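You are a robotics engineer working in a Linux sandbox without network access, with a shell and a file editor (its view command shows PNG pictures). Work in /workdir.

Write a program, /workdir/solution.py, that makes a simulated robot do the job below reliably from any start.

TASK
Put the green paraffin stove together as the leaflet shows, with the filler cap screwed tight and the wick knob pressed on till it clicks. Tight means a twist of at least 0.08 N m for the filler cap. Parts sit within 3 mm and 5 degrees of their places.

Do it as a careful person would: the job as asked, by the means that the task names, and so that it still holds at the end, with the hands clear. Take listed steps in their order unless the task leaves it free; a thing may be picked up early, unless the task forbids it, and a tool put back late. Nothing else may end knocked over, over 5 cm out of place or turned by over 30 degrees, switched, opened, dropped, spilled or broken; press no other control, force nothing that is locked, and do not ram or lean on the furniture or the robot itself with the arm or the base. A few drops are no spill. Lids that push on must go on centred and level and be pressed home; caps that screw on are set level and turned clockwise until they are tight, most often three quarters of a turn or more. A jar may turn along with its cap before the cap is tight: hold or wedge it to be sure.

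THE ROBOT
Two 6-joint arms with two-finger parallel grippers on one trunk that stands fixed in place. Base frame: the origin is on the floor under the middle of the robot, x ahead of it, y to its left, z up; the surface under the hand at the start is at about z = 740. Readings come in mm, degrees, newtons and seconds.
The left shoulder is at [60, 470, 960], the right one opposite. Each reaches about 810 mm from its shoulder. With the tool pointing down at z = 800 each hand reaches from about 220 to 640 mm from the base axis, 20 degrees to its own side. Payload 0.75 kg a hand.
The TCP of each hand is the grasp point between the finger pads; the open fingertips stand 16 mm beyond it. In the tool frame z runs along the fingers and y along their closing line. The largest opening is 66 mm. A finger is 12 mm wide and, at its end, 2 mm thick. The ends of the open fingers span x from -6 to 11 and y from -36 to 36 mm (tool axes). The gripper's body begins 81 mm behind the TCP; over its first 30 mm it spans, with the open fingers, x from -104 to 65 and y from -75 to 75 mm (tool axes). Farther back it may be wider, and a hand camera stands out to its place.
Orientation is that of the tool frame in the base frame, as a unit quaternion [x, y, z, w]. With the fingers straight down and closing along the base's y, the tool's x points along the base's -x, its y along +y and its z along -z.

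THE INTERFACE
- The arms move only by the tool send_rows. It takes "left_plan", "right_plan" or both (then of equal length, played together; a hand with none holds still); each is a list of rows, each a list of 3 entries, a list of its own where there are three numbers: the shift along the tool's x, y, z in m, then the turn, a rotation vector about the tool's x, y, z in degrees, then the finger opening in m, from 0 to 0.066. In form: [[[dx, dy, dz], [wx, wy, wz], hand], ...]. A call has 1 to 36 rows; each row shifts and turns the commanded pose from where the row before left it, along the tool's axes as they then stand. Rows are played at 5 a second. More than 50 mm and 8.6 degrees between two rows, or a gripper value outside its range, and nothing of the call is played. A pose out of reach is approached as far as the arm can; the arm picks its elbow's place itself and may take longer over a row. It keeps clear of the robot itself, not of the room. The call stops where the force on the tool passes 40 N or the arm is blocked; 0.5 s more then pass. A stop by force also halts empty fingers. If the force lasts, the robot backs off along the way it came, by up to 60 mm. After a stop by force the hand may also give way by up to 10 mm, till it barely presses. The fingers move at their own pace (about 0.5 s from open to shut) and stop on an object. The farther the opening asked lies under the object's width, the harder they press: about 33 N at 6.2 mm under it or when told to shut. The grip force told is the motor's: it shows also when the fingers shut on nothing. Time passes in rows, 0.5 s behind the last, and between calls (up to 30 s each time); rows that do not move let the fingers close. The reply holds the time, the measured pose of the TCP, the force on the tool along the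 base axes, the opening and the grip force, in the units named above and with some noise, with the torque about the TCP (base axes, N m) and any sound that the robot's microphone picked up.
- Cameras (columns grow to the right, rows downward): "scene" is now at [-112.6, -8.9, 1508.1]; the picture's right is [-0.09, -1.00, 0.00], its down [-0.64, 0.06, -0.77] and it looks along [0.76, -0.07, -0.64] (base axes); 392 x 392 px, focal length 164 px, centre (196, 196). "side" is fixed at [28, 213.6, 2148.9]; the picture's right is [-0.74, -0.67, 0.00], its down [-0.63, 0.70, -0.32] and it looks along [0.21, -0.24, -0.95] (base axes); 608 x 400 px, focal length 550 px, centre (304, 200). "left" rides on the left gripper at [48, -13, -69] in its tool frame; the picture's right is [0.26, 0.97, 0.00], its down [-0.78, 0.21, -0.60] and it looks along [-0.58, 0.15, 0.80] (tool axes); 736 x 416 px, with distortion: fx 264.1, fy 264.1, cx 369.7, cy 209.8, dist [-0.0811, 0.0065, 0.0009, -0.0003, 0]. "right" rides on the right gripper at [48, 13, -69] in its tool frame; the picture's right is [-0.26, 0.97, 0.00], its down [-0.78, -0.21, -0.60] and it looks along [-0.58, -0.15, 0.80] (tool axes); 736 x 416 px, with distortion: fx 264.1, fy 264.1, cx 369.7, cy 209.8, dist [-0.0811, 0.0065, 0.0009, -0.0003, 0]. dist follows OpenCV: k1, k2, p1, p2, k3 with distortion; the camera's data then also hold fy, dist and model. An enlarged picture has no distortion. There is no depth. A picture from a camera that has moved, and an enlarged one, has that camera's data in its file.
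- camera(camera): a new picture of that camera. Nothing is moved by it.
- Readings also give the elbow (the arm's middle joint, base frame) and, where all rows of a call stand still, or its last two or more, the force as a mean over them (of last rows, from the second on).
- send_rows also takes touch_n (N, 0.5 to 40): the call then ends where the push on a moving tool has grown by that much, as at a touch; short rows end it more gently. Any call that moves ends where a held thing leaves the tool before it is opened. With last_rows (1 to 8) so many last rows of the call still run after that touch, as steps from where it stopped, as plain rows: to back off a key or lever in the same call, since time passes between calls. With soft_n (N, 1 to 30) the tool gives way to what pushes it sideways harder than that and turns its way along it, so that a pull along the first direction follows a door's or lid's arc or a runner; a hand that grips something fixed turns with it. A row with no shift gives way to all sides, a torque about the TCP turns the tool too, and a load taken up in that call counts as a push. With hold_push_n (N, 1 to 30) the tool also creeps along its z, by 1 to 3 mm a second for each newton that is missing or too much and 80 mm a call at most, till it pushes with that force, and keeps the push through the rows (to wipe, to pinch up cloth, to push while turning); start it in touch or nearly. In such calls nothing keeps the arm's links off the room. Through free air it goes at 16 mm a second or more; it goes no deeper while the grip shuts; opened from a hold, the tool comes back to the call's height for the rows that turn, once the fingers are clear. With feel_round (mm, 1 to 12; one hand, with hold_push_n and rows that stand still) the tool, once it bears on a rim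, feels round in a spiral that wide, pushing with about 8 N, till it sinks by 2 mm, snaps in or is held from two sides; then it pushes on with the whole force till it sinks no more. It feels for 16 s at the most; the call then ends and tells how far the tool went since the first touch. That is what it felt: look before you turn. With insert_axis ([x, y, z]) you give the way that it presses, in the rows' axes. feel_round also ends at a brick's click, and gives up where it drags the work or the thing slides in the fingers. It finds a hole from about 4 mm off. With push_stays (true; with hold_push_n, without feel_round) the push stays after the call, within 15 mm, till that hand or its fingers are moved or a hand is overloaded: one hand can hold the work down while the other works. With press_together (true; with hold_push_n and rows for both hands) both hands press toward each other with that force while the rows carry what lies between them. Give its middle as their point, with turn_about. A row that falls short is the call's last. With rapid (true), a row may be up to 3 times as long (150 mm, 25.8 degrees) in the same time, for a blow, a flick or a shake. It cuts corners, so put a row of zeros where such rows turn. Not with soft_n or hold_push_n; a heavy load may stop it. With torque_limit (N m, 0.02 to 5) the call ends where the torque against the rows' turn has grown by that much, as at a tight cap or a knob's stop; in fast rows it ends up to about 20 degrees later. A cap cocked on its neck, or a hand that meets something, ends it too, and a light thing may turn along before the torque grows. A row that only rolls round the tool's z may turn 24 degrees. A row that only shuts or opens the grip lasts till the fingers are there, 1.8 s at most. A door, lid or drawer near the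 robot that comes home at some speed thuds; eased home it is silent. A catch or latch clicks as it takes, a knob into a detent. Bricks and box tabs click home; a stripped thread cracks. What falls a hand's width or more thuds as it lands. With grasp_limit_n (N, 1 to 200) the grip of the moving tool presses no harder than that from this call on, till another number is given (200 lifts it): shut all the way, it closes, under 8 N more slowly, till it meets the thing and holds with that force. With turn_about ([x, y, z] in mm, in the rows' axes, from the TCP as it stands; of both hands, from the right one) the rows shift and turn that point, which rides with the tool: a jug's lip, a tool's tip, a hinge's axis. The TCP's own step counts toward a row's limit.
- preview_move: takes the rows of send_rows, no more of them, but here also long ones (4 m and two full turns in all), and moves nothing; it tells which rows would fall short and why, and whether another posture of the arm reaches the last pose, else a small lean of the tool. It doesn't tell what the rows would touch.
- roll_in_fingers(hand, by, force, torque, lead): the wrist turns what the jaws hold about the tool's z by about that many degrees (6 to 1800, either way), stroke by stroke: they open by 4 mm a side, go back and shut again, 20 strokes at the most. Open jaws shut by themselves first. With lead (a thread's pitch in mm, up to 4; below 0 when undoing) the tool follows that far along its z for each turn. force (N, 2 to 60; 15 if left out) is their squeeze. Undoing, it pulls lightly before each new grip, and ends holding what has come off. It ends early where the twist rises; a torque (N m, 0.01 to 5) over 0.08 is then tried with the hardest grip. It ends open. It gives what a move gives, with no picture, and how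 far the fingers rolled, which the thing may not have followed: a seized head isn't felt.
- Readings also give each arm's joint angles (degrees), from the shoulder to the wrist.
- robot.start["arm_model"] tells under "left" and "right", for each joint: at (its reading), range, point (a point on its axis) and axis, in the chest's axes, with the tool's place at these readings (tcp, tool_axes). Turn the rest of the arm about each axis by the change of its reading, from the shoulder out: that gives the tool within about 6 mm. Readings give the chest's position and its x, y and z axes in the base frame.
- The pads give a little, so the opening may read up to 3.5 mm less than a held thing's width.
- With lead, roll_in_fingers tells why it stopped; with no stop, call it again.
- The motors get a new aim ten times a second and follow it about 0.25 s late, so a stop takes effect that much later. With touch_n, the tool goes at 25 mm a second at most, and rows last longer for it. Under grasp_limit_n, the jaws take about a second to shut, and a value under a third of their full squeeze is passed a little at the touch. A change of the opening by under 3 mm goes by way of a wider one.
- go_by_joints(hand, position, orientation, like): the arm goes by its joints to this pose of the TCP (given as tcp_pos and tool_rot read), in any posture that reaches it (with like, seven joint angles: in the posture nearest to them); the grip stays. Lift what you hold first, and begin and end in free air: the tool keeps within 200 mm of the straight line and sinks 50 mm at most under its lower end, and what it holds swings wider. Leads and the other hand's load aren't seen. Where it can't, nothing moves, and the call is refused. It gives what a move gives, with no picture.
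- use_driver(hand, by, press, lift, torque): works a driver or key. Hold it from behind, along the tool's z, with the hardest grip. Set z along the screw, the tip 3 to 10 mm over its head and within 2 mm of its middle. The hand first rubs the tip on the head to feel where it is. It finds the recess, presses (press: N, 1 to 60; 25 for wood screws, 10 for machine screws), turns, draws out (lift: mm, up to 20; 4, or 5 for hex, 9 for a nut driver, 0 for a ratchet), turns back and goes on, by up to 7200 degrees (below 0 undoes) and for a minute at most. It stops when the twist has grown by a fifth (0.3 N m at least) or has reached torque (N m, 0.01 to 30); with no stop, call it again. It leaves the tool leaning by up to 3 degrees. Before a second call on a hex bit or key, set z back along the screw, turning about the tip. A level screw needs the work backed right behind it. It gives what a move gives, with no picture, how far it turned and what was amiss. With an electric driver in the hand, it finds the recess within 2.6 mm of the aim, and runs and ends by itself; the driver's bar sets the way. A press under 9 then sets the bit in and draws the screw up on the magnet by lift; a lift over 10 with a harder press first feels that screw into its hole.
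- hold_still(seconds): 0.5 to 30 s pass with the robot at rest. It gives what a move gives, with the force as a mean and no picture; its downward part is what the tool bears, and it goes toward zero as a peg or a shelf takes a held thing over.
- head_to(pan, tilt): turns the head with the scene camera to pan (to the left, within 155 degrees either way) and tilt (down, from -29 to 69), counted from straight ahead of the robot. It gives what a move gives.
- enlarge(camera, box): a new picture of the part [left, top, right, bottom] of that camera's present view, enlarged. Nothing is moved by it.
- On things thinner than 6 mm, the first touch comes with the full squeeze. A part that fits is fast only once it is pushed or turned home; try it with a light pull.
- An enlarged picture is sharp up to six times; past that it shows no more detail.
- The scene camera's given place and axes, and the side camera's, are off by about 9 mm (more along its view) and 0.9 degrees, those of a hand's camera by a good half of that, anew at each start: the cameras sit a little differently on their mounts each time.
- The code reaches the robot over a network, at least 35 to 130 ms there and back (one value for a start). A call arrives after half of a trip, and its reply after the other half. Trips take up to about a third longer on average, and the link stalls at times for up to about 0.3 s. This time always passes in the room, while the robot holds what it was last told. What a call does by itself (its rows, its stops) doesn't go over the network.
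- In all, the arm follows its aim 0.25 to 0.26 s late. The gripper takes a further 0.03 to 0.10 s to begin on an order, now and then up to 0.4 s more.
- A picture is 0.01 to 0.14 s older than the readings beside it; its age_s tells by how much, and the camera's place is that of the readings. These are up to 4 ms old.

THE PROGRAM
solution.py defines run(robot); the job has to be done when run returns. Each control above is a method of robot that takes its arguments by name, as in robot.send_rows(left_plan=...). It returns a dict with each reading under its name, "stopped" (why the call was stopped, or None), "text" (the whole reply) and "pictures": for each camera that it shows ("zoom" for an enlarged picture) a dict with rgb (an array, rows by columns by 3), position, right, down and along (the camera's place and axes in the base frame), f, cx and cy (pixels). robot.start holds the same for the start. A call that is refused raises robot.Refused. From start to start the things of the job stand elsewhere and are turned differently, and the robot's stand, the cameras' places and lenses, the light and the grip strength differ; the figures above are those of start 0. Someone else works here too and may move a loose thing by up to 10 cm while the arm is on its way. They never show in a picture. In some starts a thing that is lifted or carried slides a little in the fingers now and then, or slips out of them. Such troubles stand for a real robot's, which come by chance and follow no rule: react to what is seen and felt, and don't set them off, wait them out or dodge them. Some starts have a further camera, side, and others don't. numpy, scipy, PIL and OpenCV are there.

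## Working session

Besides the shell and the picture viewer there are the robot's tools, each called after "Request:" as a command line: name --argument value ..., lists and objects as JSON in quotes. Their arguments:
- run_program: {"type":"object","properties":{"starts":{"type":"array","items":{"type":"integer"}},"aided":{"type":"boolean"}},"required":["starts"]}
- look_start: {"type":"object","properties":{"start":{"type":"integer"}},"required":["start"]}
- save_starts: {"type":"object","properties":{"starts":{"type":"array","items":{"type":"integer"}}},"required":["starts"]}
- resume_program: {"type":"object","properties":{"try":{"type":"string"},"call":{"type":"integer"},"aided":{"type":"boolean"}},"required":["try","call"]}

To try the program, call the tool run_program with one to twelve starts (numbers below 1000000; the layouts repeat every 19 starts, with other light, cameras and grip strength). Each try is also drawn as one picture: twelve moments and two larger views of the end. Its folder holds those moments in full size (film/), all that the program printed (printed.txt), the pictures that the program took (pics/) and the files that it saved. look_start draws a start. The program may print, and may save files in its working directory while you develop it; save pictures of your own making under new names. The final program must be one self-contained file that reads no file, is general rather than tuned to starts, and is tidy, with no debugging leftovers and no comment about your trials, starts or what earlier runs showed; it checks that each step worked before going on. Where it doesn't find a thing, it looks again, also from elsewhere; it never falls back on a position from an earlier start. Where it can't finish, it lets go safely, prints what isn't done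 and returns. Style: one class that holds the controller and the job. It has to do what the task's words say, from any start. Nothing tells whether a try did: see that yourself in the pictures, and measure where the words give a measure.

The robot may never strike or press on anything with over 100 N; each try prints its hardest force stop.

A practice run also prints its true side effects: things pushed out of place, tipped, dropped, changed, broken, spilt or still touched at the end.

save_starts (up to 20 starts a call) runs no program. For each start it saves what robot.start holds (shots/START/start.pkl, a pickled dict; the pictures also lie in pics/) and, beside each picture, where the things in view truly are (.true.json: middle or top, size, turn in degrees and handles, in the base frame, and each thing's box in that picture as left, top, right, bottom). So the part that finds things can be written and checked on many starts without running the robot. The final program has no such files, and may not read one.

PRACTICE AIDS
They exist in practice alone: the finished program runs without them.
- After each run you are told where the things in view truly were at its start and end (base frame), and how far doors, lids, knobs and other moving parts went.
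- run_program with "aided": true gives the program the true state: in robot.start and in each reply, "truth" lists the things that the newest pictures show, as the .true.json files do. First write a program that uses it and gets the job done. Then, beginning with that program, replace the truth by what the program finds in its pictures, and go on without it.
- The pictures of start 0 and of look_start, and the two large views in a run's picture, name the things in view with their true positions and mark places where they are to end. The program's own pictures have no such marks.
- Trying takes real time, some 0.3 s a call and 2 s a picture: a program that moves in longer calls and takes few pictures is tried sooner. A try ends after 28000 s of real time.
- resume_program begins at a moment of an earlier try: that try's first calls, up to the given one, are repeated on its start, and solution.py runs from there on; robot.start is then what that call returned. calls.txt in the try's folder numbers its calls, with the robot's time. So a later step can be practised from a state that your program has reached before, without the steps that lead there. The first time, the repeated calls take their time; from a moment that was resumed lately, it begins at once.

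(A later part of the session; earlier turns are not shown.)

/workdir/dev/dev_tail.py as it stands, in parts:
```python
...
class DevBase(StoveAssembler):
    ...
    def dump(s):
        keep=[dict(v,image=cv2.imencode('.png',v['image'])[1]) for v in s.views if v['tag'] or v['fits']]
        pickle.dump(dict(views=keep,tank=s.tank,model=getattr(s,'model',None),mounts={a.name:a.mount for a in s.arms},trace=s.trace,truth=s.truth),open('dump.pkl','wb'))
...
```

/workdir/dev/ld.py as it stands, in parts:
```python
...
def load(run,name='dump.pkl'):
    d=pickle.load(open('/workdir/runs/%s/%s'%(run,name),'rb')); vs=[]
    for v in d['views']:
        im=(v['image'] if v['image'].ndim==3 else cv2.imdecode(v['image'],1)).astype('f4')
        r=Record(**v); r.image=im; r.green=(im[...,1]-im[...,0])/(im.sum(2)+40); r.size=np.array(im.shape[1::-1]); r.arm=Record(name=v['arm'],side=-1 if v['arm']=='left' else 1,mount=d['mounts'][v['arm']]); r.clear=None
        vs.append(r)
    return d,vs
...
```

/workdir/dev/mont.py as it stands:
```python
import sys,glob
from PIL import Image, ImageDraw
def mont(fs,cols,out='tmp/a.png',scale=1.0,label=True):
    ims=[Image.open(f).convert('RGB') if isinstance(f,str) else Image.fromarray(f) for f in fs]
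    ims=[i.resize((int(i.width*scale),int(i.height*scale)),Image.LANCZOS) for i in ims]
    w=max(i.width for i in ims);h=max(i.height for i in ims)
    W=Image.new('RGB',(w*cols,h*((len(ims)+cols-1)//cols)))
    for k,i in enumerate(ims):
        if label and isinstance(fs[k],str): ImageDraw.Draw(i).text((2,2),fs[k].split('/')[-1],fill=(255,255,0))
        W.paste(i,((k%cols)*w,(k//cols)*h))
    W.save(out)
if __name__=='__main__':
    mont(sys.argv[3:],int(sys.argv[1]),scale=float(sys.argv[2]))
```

View /workdir/tmp/a.png

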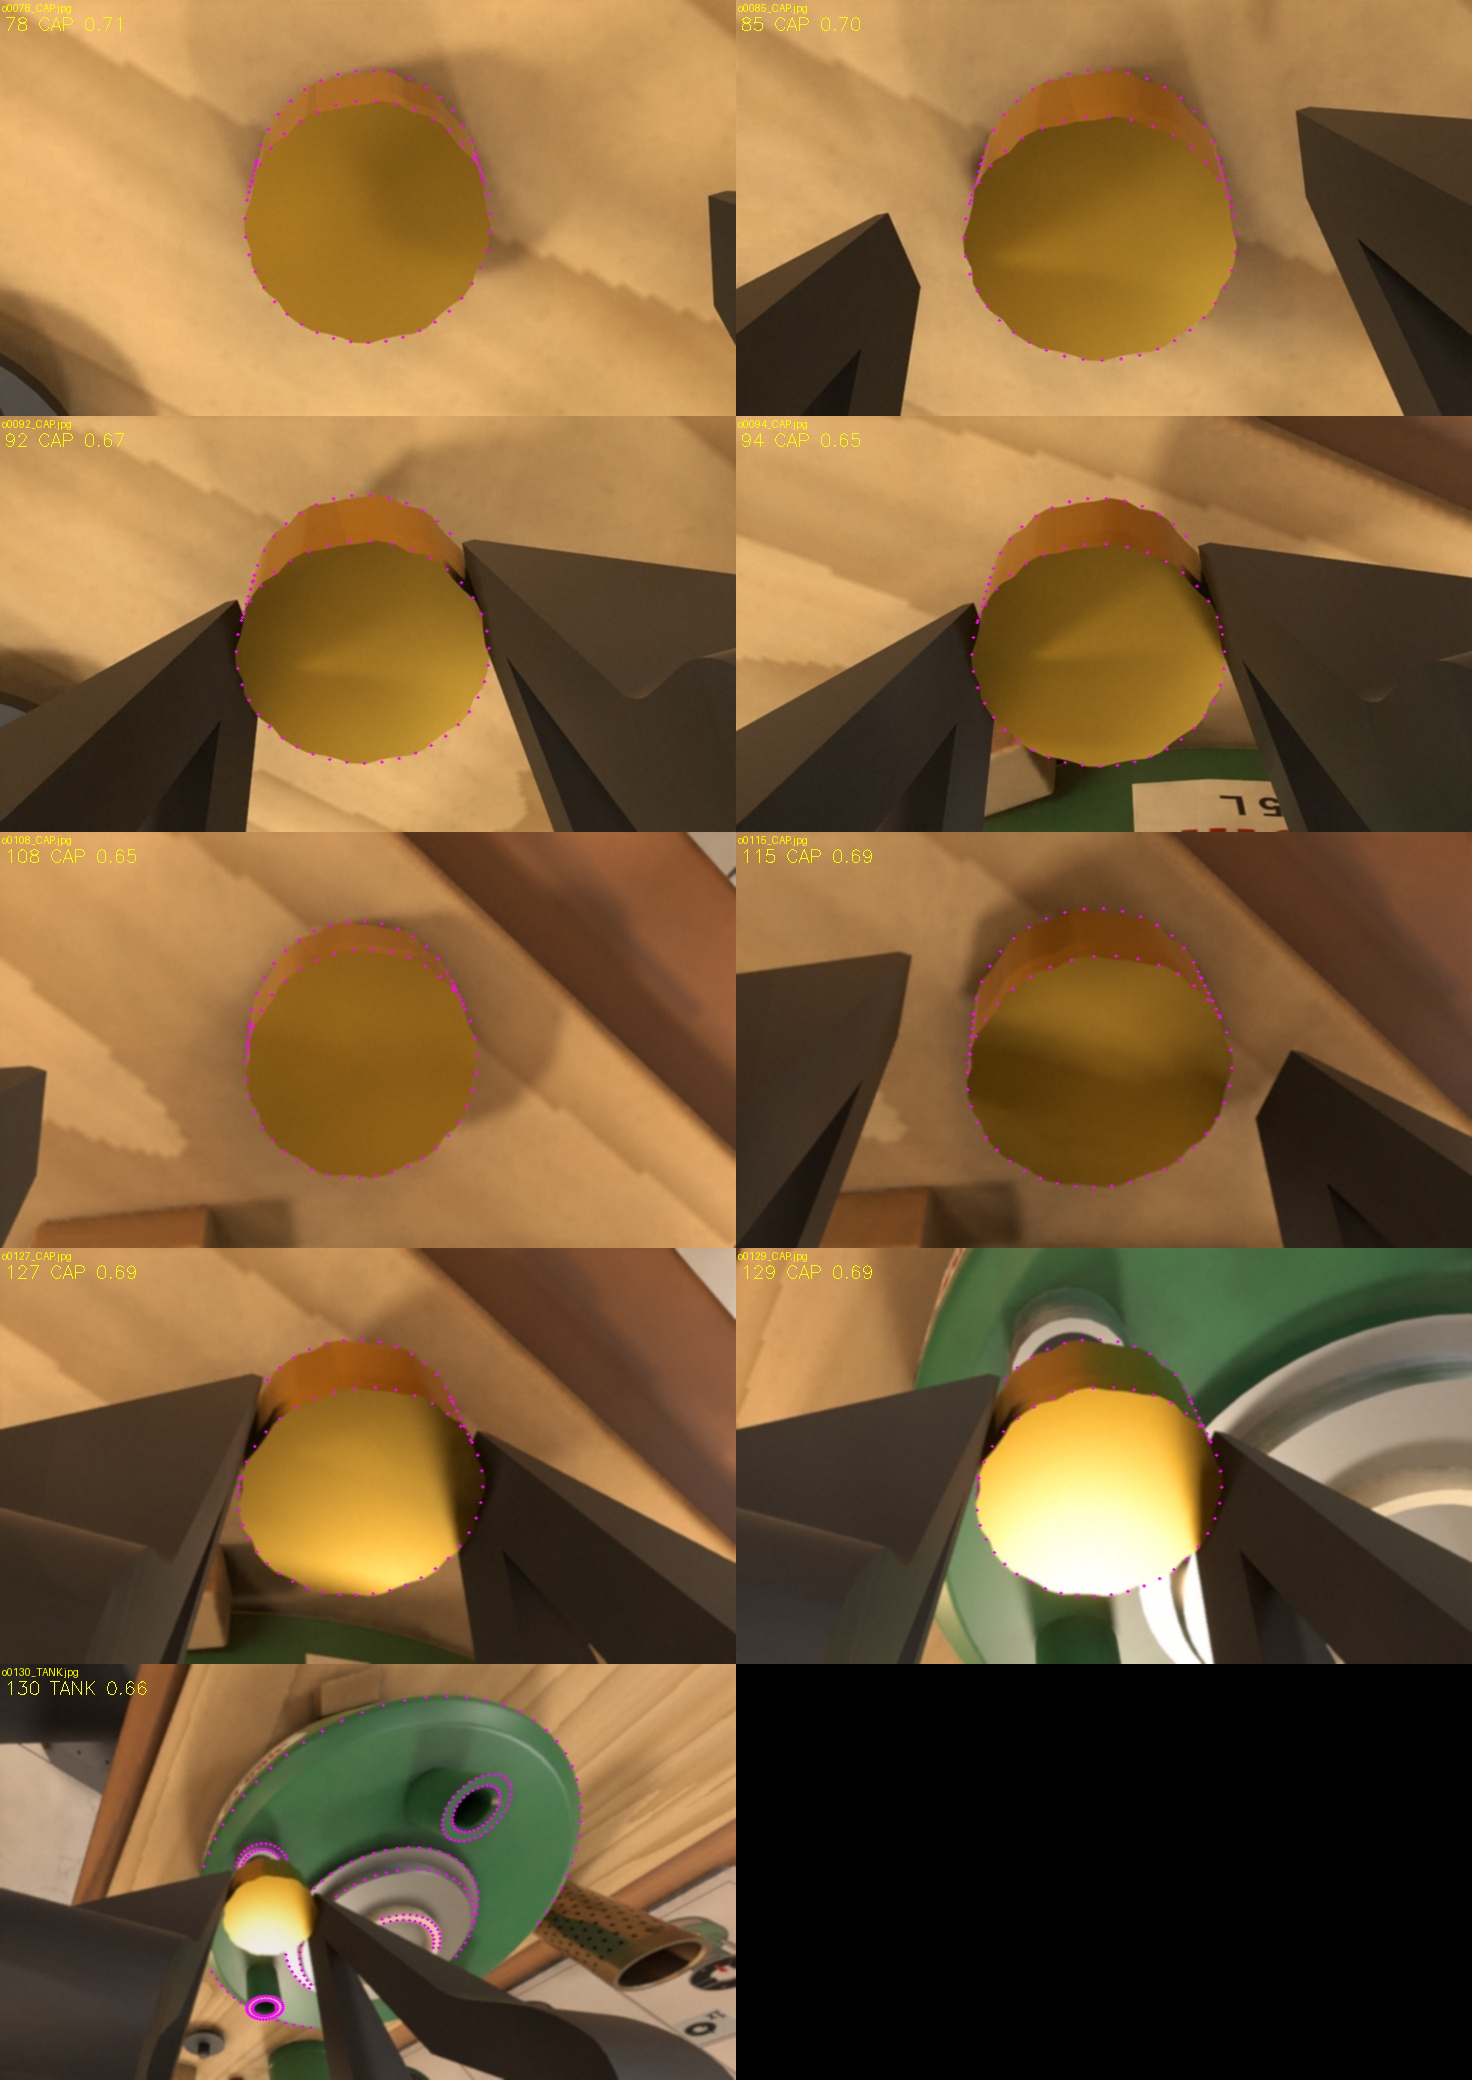

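```bash
cd /workdir; cat runs/014_start3/calls.txt | tail -5 | cut -c1-400; cat > solution.py <<'E'
import time
def run(robot):
    t=time.time(); print(time.strftime('%X'))
    robot.hold_still(seconds=10); print('hold %.1f'%(time.time()-t)); t=time.time()
    for k in range(5): r=robot.send_rows(left_plan=[[[0,0,0.001],[0,0,0],0.066]])
    print('5 calls %.1f'%(time.time()-t), r['time_s']); t=time.time()
    for k in range(3): r=robot.enlarge(camera='left',box=[100,100,400,270])
    print('3 pics %.1f'%(time.time()-t)); print(time.strftime('%X'))
E
```

```text
140 270.2 s send_rows
141 271.4 s send_rows
142 272.5 s send_rows
143 344.2 s roll_in_fingers
144 345.0 s go_by_joints
```

Request:
run_program --starts '[0,1,2,4,5,6]' --aided true

```text
start 0: the program ran to its end; ended at 14 s after 9 calls; force stops 0; side effects: none; picture: runs/015_start0/film.png
truly, at the start (base frame, mm): narrow burner sleeve middle [353.0, 226.0, 791.0], turned -135.0 degrees; wide burner sleeve middle [344.0, 310.0, 789.0], turned -172.0 degrees; flame spreader middle [573.0, -147.0, 764.0], turned -104.0 degrees; heat shield middle [557.0, -292.0, 791.0], turned 112.0 degrees; stove post middle [330.0, -345.0, 808.0], turned -90.0 degrees; stove post middle [385.0, -345.0, 808.0], turned -90.0 degrees; stove post middle [440.0, -345.0, 808.0], turned -90.0 degrees; pot support middle [527.0, 206.0, 763.0], turned 7.0 degrees; filler cap middle [282.0, -330.0, 759.0], turned -73.0 degrees; wick knob middle [392.0, -376.0, 761.0], turned 85.0 degrees; stove tank middle [425.0, -30.0, 796.0], turned -90.0 degrees; stove work board middle [445.0, -30.0, 756.0], turned -90.0 degrees
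truly, at the end (base frame, mm): narrow burner sleeve middle [353.0, 226.0, 791.0], turned -135.0 degrees; wide burner sleeve middle [344.0, 310.0, 789.0], turned -172.0 degrees; flame spreader middle [573.0, -147.0, 764.0], turned -104.0 degrees; heat shield middle [557.0, -292.0, 791.0], turned 112.0 degrees; stove post middle [330.0, -345.0, 808.0], turned -90.0 degrees; stove post middle [385.0, -345.0, 808.0], turned -90.0 degrees; stove post middle [440.0, -345.0, 808.0], turned -90.0 degrees; pot support middle [527.0, 206.0, 763.0], turned 7.0 degrees; filler cap middle [282.0, -330.0, 759.0], turned -73.0 degrees; wick knob middle [392.0, -376.0, 761.0], turned 85.0 degrees; stove tank middle [425.0, -30.0, 796.0], turned -90.0 degrees; stove work board middle [445.0, -30.0, 756.0], turned -90.0 degrees
18:23:10
hold 15.2
5 calls 7.9 14.3
3 pics 5.9
18:23:39

start 1: the program ran to its end; ended at 15 s after 9 calls; force stops 0; side effects: none; picture: runs/015_start1/film.png
truly, at the start (base frame, mm): narrow burner sleeve middle [358.0, 168.0, 791.0], turned 59.0 degrees; wide burner sleeve middle [302.0, 309.0, 789.0], turned 42.0 degrees; flame spreader middle [525.0, -327.0, 764.0], turned -117.0 degrees; heat shield middle [492.0, -168.0, 791.0], turned 115.0 degrees; stove post middle [330.0, -295.0, 808.0], turned -90.0 degrees; stove post middle [385.0, -295.0, 808.0], turned -90.0 degrees; stove post middle [440.0, -295.0, 808.0], turned -90.0 degrees; pot support middle [506.0, 348.0, 763.0], turned 126.0 degrees; filler cap middle [378.0, -235.0, 759.0], turned 103.0 degrees; wick knob middle [314.0, -222.0, 761.0], turned -113.0 degrees; stove tank middle [425.0, 20.0, 796.0], turned -90.0 degrees; stove work board middle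 [445.0, 20.0, 756.0], turned -90.0 degrees
truly, at the end (base frame, mm): narrow burner sleeve middle [358.0, 168.0, 791.0], turned 59.0 degrees; wide burner sleeve middle [302.0, 309.0, 789.0], turned 42.0 degrees; flame spreader middle [525.0, -327.0, 764.0], turned -117.0 degrees; heat shield middle [492.0, -168.0, 791.0], turned 115.0 degrees; stove post middle [330.0, -295.0, 808.0], turned -90.0 degrees; stove post middle [385.0, -295.0, 808.0], turned -90.0 degrees; stove post middle [440.0, -295.0, 808.0], turned -90.0 degrees; pot support middle [506.0, 348.0, 763.0], turned 126.0 degrees; filler cap middle [378.0, -235.0, 759.0], turned 103.0 degrees; wick knob middle [314.0, -222.0, 761.0], turned -113.0 degrees; stove tank middle [425.0, 20.0, 796.0], turned -90.0 degrees; stove work board middle [445.0, 20.0, 756.0], turned -90.0 degrees
18:23:01
hold 17.2
5 calls 7.9 14.4
3 pics 6.3
18:23:33

start 2: the program ran to its end; ended at 15 s after 9 calls; force stops 0; side effects: none; picture: runs/015_start2/film.png
truly, at the start (base frame, mm): narrow burner sleeve middle [402.0, 30.0, 791.0], turned 177.0 degrees; wide burner sleeve middle [646.0, 251.0, 789.0], turned 88.0 degrees; flame spreader middle [417.0, -52.0, 764.0], turned 51.0 degrees; heat shield middle [575.0, -35.0, 791.0], turned -90.0 degrees; stove post middle [380.0, -145.0, 808.0], turned -90.0 degrees; stove post middle [435.0, -145.0, 808.0], turned -90.0 degrees; stove post middle [490.0, -145.0, 808.0], turned -90.0 degrees; pot support middle [423.0, 412.0, 763.0], turned 52.0 degrees; filler cap middle [348.0, -24.0, 759.0], turned -161.0 degrees; wick knob middle [589.0, -117.0, 761.0], turned 177.0 degrees; stove tank middle [475.0, 170.0, 796.0], turned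 -90.0 degrees; stove work board middle [495.0, 170.0, 756.0], turned -90.0 degrees
truly, at the end (base frame, mm): narrow burner sleeve middle [402.0, 30.0, 791.0], turned 177.0 degrees; wide burner sleeve middle [646.0, 251.0, 789.0], turned 88.0 degrees; flame spreader middle [417.0, -52.0, 764.0], turned 51.0 degrees; heat shield middle [575.0, -35.0, 791.0], turned -90.0 degrees; stove post middle [380.0, -145.0, 808.0], turned -90.0 degrees; stove post middle [435.0, -145.0, 808.0], turned -90.0 degrees; stove post middle [490.0, -145.0, 808.0], turned -90.0 degrees; pot support middle [423.0, 412.0, 763.0], turned 52.0 degrees; filler cap middle [348.0, -24.0, 759.0], turned -161.0 degrees; wick knob middle [589.0, -117.0, 761.0], turned 177.0 degrees; stove tank middle [475.0, 170.0, 796.0], turned -90.0 degrees; stove work board middle [495.0, 170.0, 756.0], turned -90.0 degrees
18:23:07
hold 16.0
5 calls 7.5 14.4
3 pics 6.3
18:23:37

start 4: the program ran to its end; ended at 15 s after 9 calls; force stops 0; side effects: none; picture: runs/015_start4/film.png
truly, at the start (base frame, mm): narrow burner sleeve middle [310.0, 309.0, 791.0], turned -84.0 degrees; wide burner sleeve middle [332.0, 471.0, 789.0], turned -19.0 degrees; flame spreader middle [293.0, -131.0, 764.0], turned -77.0 degrees; heat shield middle [410.0, -83.0, 791.0], turned 142.0 degrees; stove post middle [330.0, -195.0, 808.0], turned -90.0 degrees; stove post middle [385.0, -195.0, 808.0], turned -90.0 degrees; stove post middle [440.0, -195.0, 808.0], turned -90.0 degrees; pot support middle [494.0, 411.0, 763.0], turned -180.0 degrees; filler cap middle [610.0, -119.0, 759.0], turned -108.0 degrees; wick knob middle [295.0, -195.0, 761.0], turned -81.0 degrees; stove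 tank middle [425.0, 120.0, 796.0], turned -90.0 degrees; stove work board middle [445.0, 120.0, 756.0], turned -90.0 degrees; stove leaflet middle [742.0, 151.0, 873.0], turned -92.0 degrees
truly, at the end (base frame, mm): narrow burner sleeve middle [310.0, 309.0, 791.0], turned -84.0 degrees; wide burner sleeve middle [332.0, 471.0, 789.0], turned -19.0 degrees; flame spreader middle [293.0, -131.0, 764.0], turned -77.0 degrees; heat shield middle [410.0, -83.0, 791.0], turned 142.0 degrees; stove post middle [330.0, -195.0, 808.0], turned -90.0 degrees; stove post middle [385.0, -195.0, 808.0], turned -90.0 degrees; stove post middle [440.0, -195.0, 808.0], turned -90.0 degrees; pot support middle [494.0, 411.0, 763.0], turned -180.0 degrees; filler cap middle [610.0, -119.0, 759.0], turned -108.0 degrees; wick knob middle [295.0, -195.0, 761.0], turned -81.0 degrees; stove tank middle [425.0, 120.0, 796.0], turned -90.0 degrees; stove work board middle [445.0, 120.0, 756.0], turned -90.0 degrees; stove leaflet middle [742.0, 151.0, 873.0], turned -92.0 degrees
18:24:08
hold 15.4
5 calls 8.2 14.4
3 pics 5.0
18:24:36

start 5: the program ran to its end; ended at 15 s after 9 calls; force stops 0; side effects: none; picture: runs/015_start5/film.png
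truly, at the start (base frame, mm): narrow burner sleeve middle [359.0, 275.0, 791.0], turned -94.0 degrees; wide burner sleeve middle [295.0, 418.0, 789.0], turned 6.0 degrees; flame spreader middle [301.0, -126.0, 764.0], turned 153.0 degrees; heat shield middle [571.0, -147.0, 791.0], turned 169.0 degrees; stove post middle [330.0, -195.0, 808.0], turned -90.0 degrees; stove post middle [385.0, -195.0, 808.0], turned -90.0 degrees; stove post middle [440.0, -195.0, 808.0], turned -90.0 degrees; pot support middle [450.0, 440.0, 763.0], turned 171.0 degrees; filler cap middle [577.0, 73.0, 759.0], turned -4.0 degrees; wick knob middle [286.0, 129.0, 761.0], turned 19.0 degrees; stove tank middle [425.0, 120.0, 796.0], turned -90.0 degrees; stove work board middle [445.0, 120.0, 756.0], turned -90.0 degrees
truly, at the end (base frame, mm): narrow burner sleeve middle [359.0, 275.0, 791.0], turned -94.0 degrees; wide burner sleeve middle [295.0, 418.0, 789.0], turned 6.0 degrees; flame spreader middle [301.0, -126.0, 764.0], turned 153.0 degrees; heat shield middle [571.0, -147.0, 791.0], turned 169.0 degrees; stove post middle [330.0, -195.0, 808.0], turned -90.0 degrees; stove post middle [385.0, -195.0, 808.0], turned -90.0 degrees; stove post middle [440.0, -195.0, 808.0], turned -90.0 degrees; pot support middle [450.0, 440.0, 763.0], turned 171.0 degrees; filler cap middle [577.0, 73.0, 759.0], turned -4.0 degrees; wick knob middle [286.0, 129.0, 761.0], turned 19.0 degrees; stove tank middle [425.0, 120.0, 796.0], turned -90.0 degrees; stove work board middle [445.0, 120.0, 756.0], turned -90.0 degrees
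18:23:01
hold 16.8
5 calls 8.2 14.6
3 pics 6.0
18:23:32

start 6: the program ran to its end; ended at 15 s after 9 calls; force stops 0; side effects: none; picture: runs/015_start6/film.png
truly, at the start (base frame, mm): narrow burner sleeve middle [285.0, 190.0, 791.0], turned 35.0 degrees; wide burner sleeve middle [297.0, 333.0, 789.0], turned -170.0 degrees; flame spreader middle [534.0, -281.0, 764.0], turned -120.0 degrees; heat shield middle [525.0, -185.0, 791.0], turned -90.0 degrees; stove post middle [330.0, -295.0, 808.0], turned -90.0 degrees; stove post middle [385.0, -295.0, 808.0], turned -90.0 degrees; stove post middle [440.0, -295.0, 808.0], turned -90.0 degrees; pot support middle [529.0, 326.0, 763.0], turned 172.0 degrees; filler cap middle [277.0, 13.0, 759.0], turned 131.0 degrees; wick knob middle [582.0, 10.0, 761.0], turned 70.0 degrees; stove tank middle [425.0, 20.0, 796.0], turned -90.0 degrees; stove work board middle [445.0, 20.0, 756.0], turned -90.0 degrees
truly, at the end (base frame, mm): narrow burner sleeve middle [285.0, 190.0, 791.0], turned 35.0 degrees; wide burner sleeve middle [297.0, 333.0, 789.0], turned -170.0 degrees; flame spreader middle [534.0, -281.0, 764.0], turned -120.0 degrees; heat shield middle [525.0, -185.0, 791.0], turned -90.0 degrees; stove post middle [330.0, -295.0, 808.0], turned -90.0 degrees; stove post middle [385.0, -295.0, 808.0], turned -90.0 degrees; stove post middle [440.0, -295.0, 808.0], turned -90.0 degrees; pot support middle [529.0, 326.0, 763.0], turned 172.0 degrees; filler cap middle [277.0, 13.0, 759.0], turned 131.0 degrees; wick knob middle [582.0, 10.0, 761.0], turned 70.0 degrees; stove tank middle [425.0, 20.0, 796.0], turned -90.0 degrees; stove work board middle [445.0,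 20.0, 756.0], turned -90.0 degrees
18:24:13
hold 17.2
5 calls 6.9 14.8
3 pics 5.1
18:24:42
```

View /workdir/runs/014_start3/film.png

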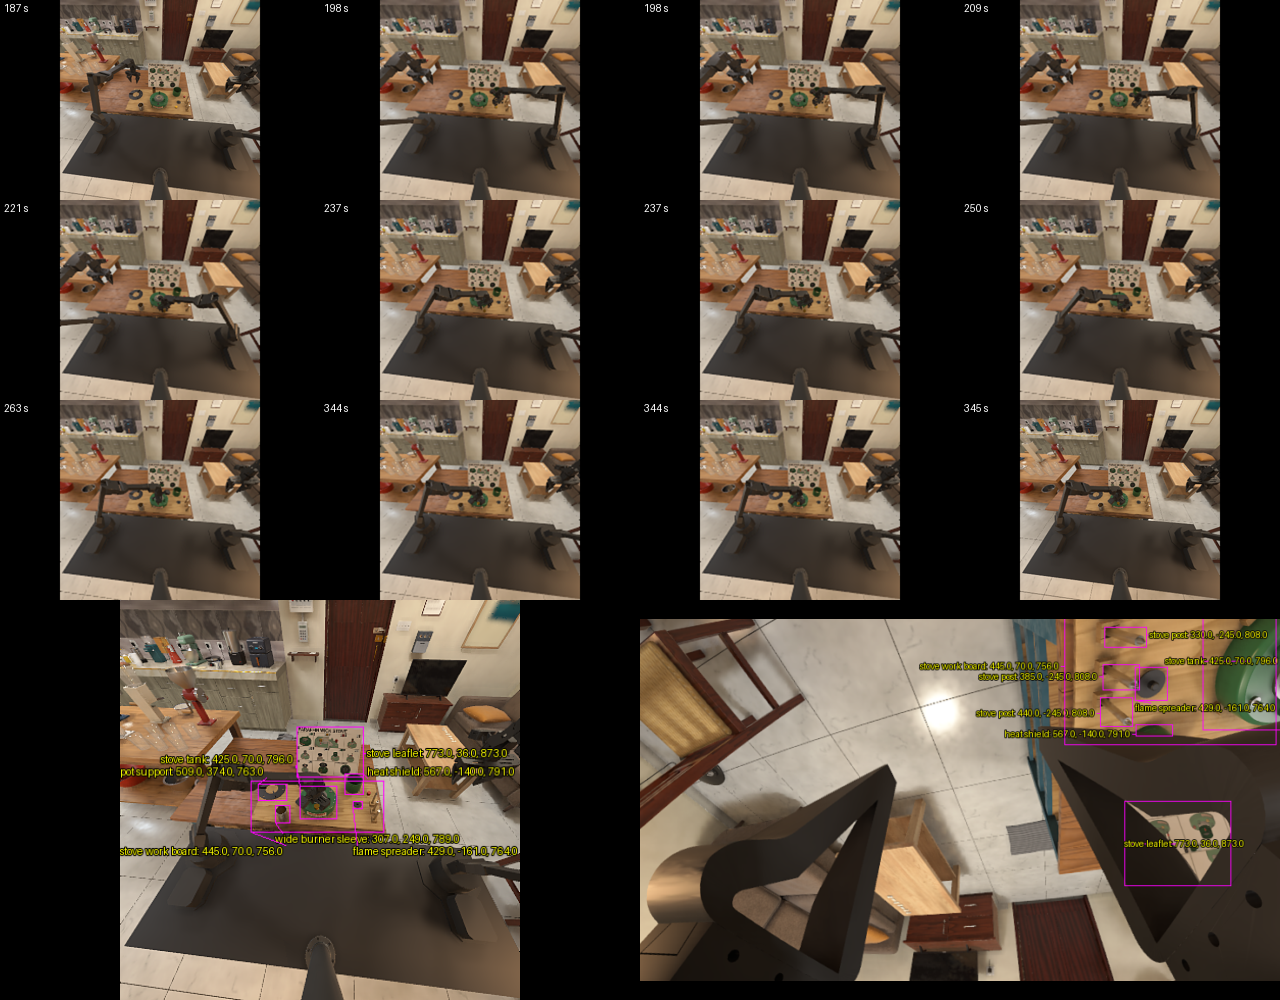

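```bash
cd /workdir; ls runs/014_start3/film runs/014_start3/pics; cat runs/014_start3/printed.txt | head -3; python3 -c "
import json
d=json.load(open('shots/3/pics/000_scene.true.json'))
for t in (d if isinstance(d,list) else d.get('things',d)): print(t)
" | cut -c1-260
```

```text
runs/014_start3/film:
00_187s.png
01_198s.png
02_198s.png
03_209s.png
04_221s.png
05_237s.png
06_237s.png
07_250s.png
08_263s.png
09_344s.png
10_344s.png
11_345s.png

runs/014_start3/pics:
098_zoom.json
098_zoom.png
103_zoom.json
103_zoom.png
110_zoom.json
110_zoom.png
118_zoom.json
118_zoom.png
120_zoom.json
120_zoom.png
136_zoom.json
136_zoom.png
143_zoom.json
143_zoom.png
156_zoom.json
156_zoom.png
158_zoom.json
158_zoom.png
159_zoom.json
159_zoom.png
filler cap above 7.7
line 1295, in play
    r=None; super().play(arm,commands,rest,**o); R=s.reply
{'name': 'narrow burner sleeve', 'centre': [570.0, 147.0, 791.0], 'size': [42.0, 42.0, 78.0], 'yaw': 177.0, 'tilt': 0, 'foot_top_z': [752.0, 830.0], 'box': [194, 192, 200, 201]}
{'name': 'wide burner sleeve', 'centre': [307.0, 249.0, 789.0], 'size': [60.0, 60.0, 74.0], 'yaw': 1.0, 'tilt': 0, 'foot_top_z': [752.0, 826.0], 'box': [163, 217, 176, 234]}
{'name': 'flame spreader', 'centre': [429.0, -161.0, 764.0], 'size': [49.0, 49.0, 25.0], 'yaw': 108.0, 'tilt': 0, 'foot_top_z': [752.0, 777.0], 'box': [240, 219, 249, 226]}
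{'name': 'heat shield', 'centre': [567.0, -140.0, 791.0], 'size': [97.0, 97.0, 78.0], 'yaw': 171.0, 'tilt': 0, 'foot_top_z': [752.0, 830.0], 'box': [233, 192, 251, 211]}
{'name': 'stove post', 'centre': [330.0, -245.0, 808.0], 'size': [12.0, 12.0, 113.0], 'yaw': -90.0, 'tilt': 0, 'foot_top_z': [752.0, 865.0], 'box': [261, 230, 268, 241]}
{'name': 'stove post', 'centre': [385.0, -245.0, 808.0], 'size': [12.0, 12.0, 113.0], 'yaw': -90.0, 'tilt': 0, 'foot_top_z': [752.0, 865.0], 'box': [260, 220, 267, 232]}
{'name': 'stove post', 'centre': [440.0, -245.0, 808.0], 'size': [12.0, 12.0, 113.0], 'yaw': -90.0, 'tilt': 0, 'foot_top_z': [752.0, 865.0]}
{'name': 'pot support', 'centre': [509.0, 374.0, 763.0], 'size': [176.0, 173.0, 23.0], 'yaw': -56.0, 'tilt': 0, 'foot_top_z': [752.0, 775.0], 'box': [148, 191, 175, 211]}
{'name': 'filler cap', 'centre': [360.0, -129.0, 759.0], 'size': [30.0, 30.0, 15.0], 'yaw': 96.0, 'tilt': 0, 'foot_top_z': [752.0, 767.0]}
{'name': 'wick knob', 'centre': [521.0, -236.0, 761.0], 'size': [24.0, 24.0, 19.0], 'yaw': 94.0, 'tilt': 0, 'foot_top_z': [752.0, 771.0]}
{'name': 'stove tank', 'centre': [425.0, 70.0, 796.0], 'size': [210.0, 210.0, 88.0], 'yaw': -90.0, 'tilt': 0, 'foot_top_z': [752.0, 840.0], 'box': [187, 198, 224, 233]}
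{'name': 'stove work board', 'centre': [445.0, 70.0, 756.0], 'size': [720.0, 340.0, 32.0], 'yaw': -90.0, 'tilt': 0, 'foot_top_z': [740.0, 772.0], 'box': [138, 189, 271, 254]}
```

```bash
cd /workdir; cat > tmp/l1.py <<'E'
exec(open('dev/ld.py').read())
for run in sys.argv[1:]:
    d=pickle.load(open('runs/%s/dump.pkl'%run,'rb'))
    for arm in ('left','right'):
        tr=[t for t in d['trace'] if t['arm']==arm]
        if len(tr)<3: continue
        q=np.array([t['q'] for t in tr]); c=np.array([t['cmd'] for t in tr]); lag=(q-c)[1:]; dq=np.diff(q,axis=0)
        print(run,arm,len(tr))
        for j in range(6):
            o=''
            for nm,m in (('fwd big',dq[:,j]>3),('fwd',(dq[:,j]>0.1)&(dq[:,j]<=3)),('back',(dq[:,j]<-0.1)&(dq[:,j]>=-3)),('back big',dq[:,j]<-3)):
                if m.sum(): o+=' | %s n%d %s'%(nm,m.sum(),np.percentile(lag[m,j],[10,50,90]))
            print('  j%d'%(j+1),o)
E
python3 tmp/l1.py 010_start3 014_start3; python3 - <<'E'
import pickle,numpy as np
np.set_printoptions(precision=2,suppress=True,linewidth=200)
d=pickle.load(open('/workdir/runs/014_start3/dump.pkl','rb'))
tr=[t for t in d['trace'] if t['arm']=='left']
for a,b in zip(tr,tr[1:]):
    print(b['n'],b['rows'],'dcmd',b['cmd']-a['cmd'],'dq',b['q']-a['q'],'lag',b['q']-b['cmd'])
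print(tr[-1]['q'])
E
```

```text
010_start3 left 43
  j1  | fwd big n7 [-0.32 -0.1   0.08] | fwd n6 [-0.22 -0.09 -0.03] | back n5 [-0.03  0.03  0.11] | back big n9 [-0.09  0.21  0.29]
  j2  | fwd big n11 [0.02 0.23 0.4 ] | fwd n7 [0.11 0.39 1.36] | back n4 [2.88 3.   3.02] | back big n7 [1.03 1.59 2.2 ]
  j3  | fwd big n8 [-0.47 -0.17  0.49] | fwd n10 [-0.56 -0.33  0.09] | back n8 [-0.08  0.24  0.36] | back big n10 [0.27 0.84 1.52]
  j4  | fwd big n6 [-0.35 -0.24  0.29] | fwd n9 [-0.11  0.11  0.14] | back n11 [0.03 0.15 0.31] | back big n6 [0.17 0.37 1.15]
  j5  | fwd big n7 [-0.62 -0.21  0.16] | fwd n9 [-0.16  0.08  0.4 ] | back n15 [0.03 0.48 0.76] | back big n9 [-0.15  0.32  0.87]
  j6  | fwd big n10 [-0.59 -0.32 -0.12] | fwd n10 [-0.19 -0.02  0.21] | back n9 [-0.08  0.04  0.26] | back big n3 [-0.17 -0.    0.05]
010_start3 right 63
  j1  | fwd big n8 [-0.18 -0.02  0.11] | fwd n5 [-0.11 -0.04  0.01] | back n5 [-0.17  0.21  0.28] | back big n11 [0.15 0.25 0.42]
  j2  | fwd big n8 [-0.13  0.43  1.56] | fwd n13 [-0.1   0.16  0.74] | back n13 [2.2  2.53 2.82] | back big n8 [1.21 2.19 3.03]
  j3  | fwd big n8 [-0.44 -0.22  0.42] | fwd n11 [-0.29  0.22  0.56] | back n14 [0.18 0.44 0.77] | back big n7 [0.02 0.83 1.71]
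  j4  | fwd big n7 [-0.68 -0.33 -0.15] | fwd n13 [-0.15 -0.07  0.09] | back n14 [-0.19  0.03  0.15] | back big n6 [-0.05  0.28  0.57]
  j5  | fwd big n11 [-0.19  0.05  0.28] | fwd n18 [-0.15  0.11  0.24] | back n16 [0.01 0.4  0.62] | back big n6 [-0.03  0.15  0.45]
  j6  | fwd big n11 [-0.05  0.07  0.18] | fwd n17 [-0.16  0.08  0.24] | back n21 [-0.11  0.15  0.31] | back big n4 [0.14 0.36 0.97]
014_start3 left 32
  j1  | fwd big n1 [-0.31 -0.31 -0.31] | fwd n3 [-0.2  -0.19  0.07] | back n2 [0.06 0.06 0.07] | back big n1 [0.19 0.19 0.19]
  j2  | fwd big n1 [0.21 0.21 0.21] | fwd n13 [0.07 0.34 0.5 ] | back n2 [2.65 2.69 2.73] | back big n1 [-0.29 -0.29 -0.29]
  j3  | fwd big n1 [0.58 0.58 0.58] | fwd n9 [-0.47  0.19  0.7 ] | back n9 [0.3  0.77 1.01] | back big n1 [0.31 0.31 0.31]
  j4  | back n3 [0.09 0.1  0.27]
  j5  | fwd big n1 [-0.02 -0.02 -0.02] | fwd n8 [-0.61 -0.43 -0.02] | back n15 [-0.19  0.18  0.51] | back big n1 [0.77 0.77 0.77]
  j6  | fwd big n1 [-0.43 -0.43 -0.43] | fwd n2 [-0.13  0.    0.13] | back n2 [-0. -0. -0.] | back big n1 [0.16 0.16 0.16]
014_start3 right 26
  j1  | fwd big n1 [-0.13 -0.13 -0.13] | fwd n2 [-0.14 -0.06  0.02] | back n1 [0.14 0.14 0.14] | back big n1 [0.51 0.51 0.51]
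  j2  | fwd big n1 [0.23 0.23 0.23] | fwd n10 [0.02 0.16 0.31] | back n8 [2.12 2.59 2.72] | back big n1 [1.09 1.09 1.09]
  j3  | fwd big n1 [-0.2 -0.2 -0.2] | fwd n8 [-0.    0.24  0.48] | back n7 [0.31 0.65 0.95] | back big n1 [-0.01 -0.01 -0.01]
  j4  | fwd n1 [0.06 0.06 0.06] | back n3 [-0.26 -0.07  0.08] | back big n1 [0.01 0.01 0.01]
  j5  | fwd big n3 [-0.23  0.21  0.49] | fwd n6 [-0.02  0.15  0.28] | back n12 [0.1  0.2  0.42]
  j6  | fwd big n1 [-0.14 -0.14 -0.14] | fwd n3 [0.03 0.07 0.34] | back n3 [-0.11 -0.08 -0.04] | back big n1 [0.28 0.28 0.28]
107 20 dcmd [ 58.83  70.37 -39.47  -2.26 -23.83  79.28] dq [ 58.42  69.74 -39.63  -1.97 -23.12  79.08] lag [-0.31  0.21  0.31  0.31  0.77 -0.43]
109 0 dcmd [0. 0. 0. 0. 0. 0.] dq [-0.01  0.03 -0.1   0.01 -0.04 -0.06] lag [-0.32  0.24  0.22  0.32  0.73 -0.49]
110 3 dcmd [ 0.09  1.31  1.23  0.   -2.18  0.  ] dq [ 0.22  1.46  0.85 -0.06 -2.8   0.33] lag [-0.19  0.39 -0.17  0.26  0.11 -0.16]
111 2 dcmd [-0.07  1.28  0.66  0.   -1.47  0.  ] dq [ 0.04  1.33  0.34  0.03 -1.06 -0.01] lag [-0.08  0.44 -0.48  0.29  0.52 -0.17]
112 3 dcmd [-0.03  0.49  0.23  0.   -0.77  0.  ] dq [ 0.03  0.6   0.24 -0.02 -0.78  0.06] lag [-0.01  0.55 -0.47  0.27  0.51 -0.12]
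113 2 dcmd [-0.12  0.4   0.19  0.   -0.74  0.  ] dq [ 0.02  0.31  0.46  0.01 -0.82  0.02] lag [ 0.12  0.46 -0.2   0.28  0.42 -0.09]
114 2 dcmd [-0.12  0.56  0.    0.   -0.76  0.  ] dq [-0.19  0.61 -0.11  0.03 -0.76  0.03] lag [ 0.06  0.51 -0.31  0.3   0.42 -0.07]
116 1 dcmd [ 0.31  0.36  0.05  0.   -0.26  0.  ] dq [ 0.07  0.08  0.54 -0.21 -0.81  0.23] lag [-0.18  0.23  0.19  0.1  -0.12  0.17]
117 1 dcmd [ 0.13  0.48 -0.88  0.    1.01  0.  ] dq [ 0.12  0.32 -0.03  0.    0.57 -0.17] lag [-0.2   0.07  1.04  0.1  -0.56 -0.  ]
118 1 dcmd [ 0.02  0.07 -0.51  0.   -0.62  0.  ] dq [ 0.08  0.22 -0.58 -0.01 -0.02 -0.02] lag [-0.14  0.23  0.97  0.09  0.04 -0.02]
119 1 dcmd [-0.19  0.    0.    0.   -0.13  0.  ] dq [ 0.01  0.22 -0.52 -0.02  0.12  0.02] lag [ 0.06  0.45  0.45  0.07  0.28 -0.  ]
120 1 dcmd [-0.11  0.   -0.1   0.    1.02  0.  ] dq [-0.01 -0.09  0.17  0.04  0.08  0.02] lag [ 0.16  0.37  0.73  0.11 -0.65  0.02]
121 1 dcmd [-0.1   0.   -0.15  0.    0.36  0.  ] dq [-0.19  0.09 -0.13  0.06  0.32 -0.02] lag [ 0.07  0.46  0.75  0.17 -0.7  -0.  ]
122 1 dcmd [ 0.27  0.   -0.15  0.    0.18  0.  ] dq [ 0.03  0.01 -0.12  0.01  0.49 -0.1 ] lag [-0.18  0.47  0.77  0.18 -0.39 -0.1 ]
123 1 dcmd [ 0.06  0.   -0.05  0.   -0.77  0.  ] dq [ 0.06 -0.02 -0.13  0.04 -0.1  -0.01] lag [-0.18  0.45  0.69  0.21  0.27 -0.11]
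124 0 dcmd [0. 0. 0. 0. 0. 0.] dq [ 0.   -0.01  0.    0.01 -0.43 -0.04] lag [-0.17  0.44  0.69  0.22 -0.16 -0.15]
125 2 dcmd [-0.04 -2.95 -0.08  0.    1.27  0.  ] dq [-0.03 -0.75 -0.   -0.02  1.29  0.07] lag [-0.16  2.64  0.77  0.2  -0.14 -0.08]
126 3 dcmd [ 0.02 -0.64 -0.24  0.    0.3   0.  ] dq [ 0.02 -0.54 -0.21 -0.05  0.3   0.03] lag [-0.16  2.74  0.8   0.16 -0.15 -0.05]
128 33 dcmd [  -8.62  -12.78   12.08   -1.19    3.04 -104.12] dq [  -8.27  -15.81   11.86   -1.25    3.17 -103.9 ] lag [ 0.19 -0.29  0.58  0.09 -0.02  0.16]
131 2 dcmd [-0.05  0.87  0.25  0.   -0.87  0.  ] dq [-0.08  1.26  0.15  0.06 -0.66 -0.16] lag [ 0.15  0.1   0.48  0.15  0.18 -0.  ]
132 2 dcmd [-0.01  0.52  0.29  0.   -1.05  0.  ] dq [ 0.01  0.76 -0.03  0.03 -0.81  0.02] lag [0.18 0.34 0.16 0.19 0.42 0.02]
133 1 dcmd [-0.03  0.08  0.6   0.   -0.81  0.  ] dq [-0.04  0.03  0.68  0.   -1.25  0.  ] lag [ 0.17  0.29  0.23  0.19 -0.03  0.02]
134 1 dcmd [0.03 0.19 0.   0.   0.67 0.  ] dq [ 0.   -0.02  0.46 -0.06 -0.16  0.02] lag [ 0.14  0.09  0.69  0.13 -0.86  0.04]
135 1 dcmd [ 0.09  0.46 -0.79  0.    0.27  0.  ] dq [ 0.    0.44 -0.33 -0.    0.61 -0.  ] lag [ 0.05  0.07  1.14  0.13 -0.52  0.03]
136 1 dcmd [ 0.07  0.   -0.16  0.   -0.83  0.  ] dq [ 0.01  0.07 -0.06  0.04 -0.51  0.01] lag [ 0.    0.14  1.25  0.17 -0.21  0.04]
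137 1 dcmd [ 0.    0.    0.    0.   -0.03  0.  ] dq [-0.    0.03 -0.05  0.    0.02 -0.  ] lag [-0.01  0.17  1.2   0.17 -0.15  0.04]
138 1 dcmd [0.01 0.   0.   0.   0.   0.  ] dq [ 0.    0.04 -0.07  0.    0.03  0.  ] lag [-0.01  0.21  1.13  0.17 -0.12  0.04]
139 1 dcmd [0.   0.   0.   0.   0.39 0.  ] dq [ 0.03  0.   -0.   -0.08 -0.04  0.06] lag [ 0.02  0.21  1.13  0.09 -0.55  0.09]
140 1 dcmd [0.01 0.   0.   0.   0.24 0.  ] dq [ 0.03  0.03 -0.15  0.04  0.33  0.06] lag [ 0.04  0.24  0.98  0.14 -0.46  0.15]
141 3 dcmd [ 0.01  0.38  0.63 -0.   -1.12  0.04] dq [ 0.11  0.33 -0.05 -0.09 -0.49  0.06] lag [0.14 0.18 0.3  0.05 0.18 0.17]
142 3 dcmd [ 0.01  0.39  0.24 -0.   -0.63  0.03] dq [ 0.06  0.28  0.01  0.05 -0.29  0.01] lag [0.18 0.08 0.07 0.09 0.52 0.15]
[ 55.5   35.85  78.67  -3.21  67.17 -19.49]
```

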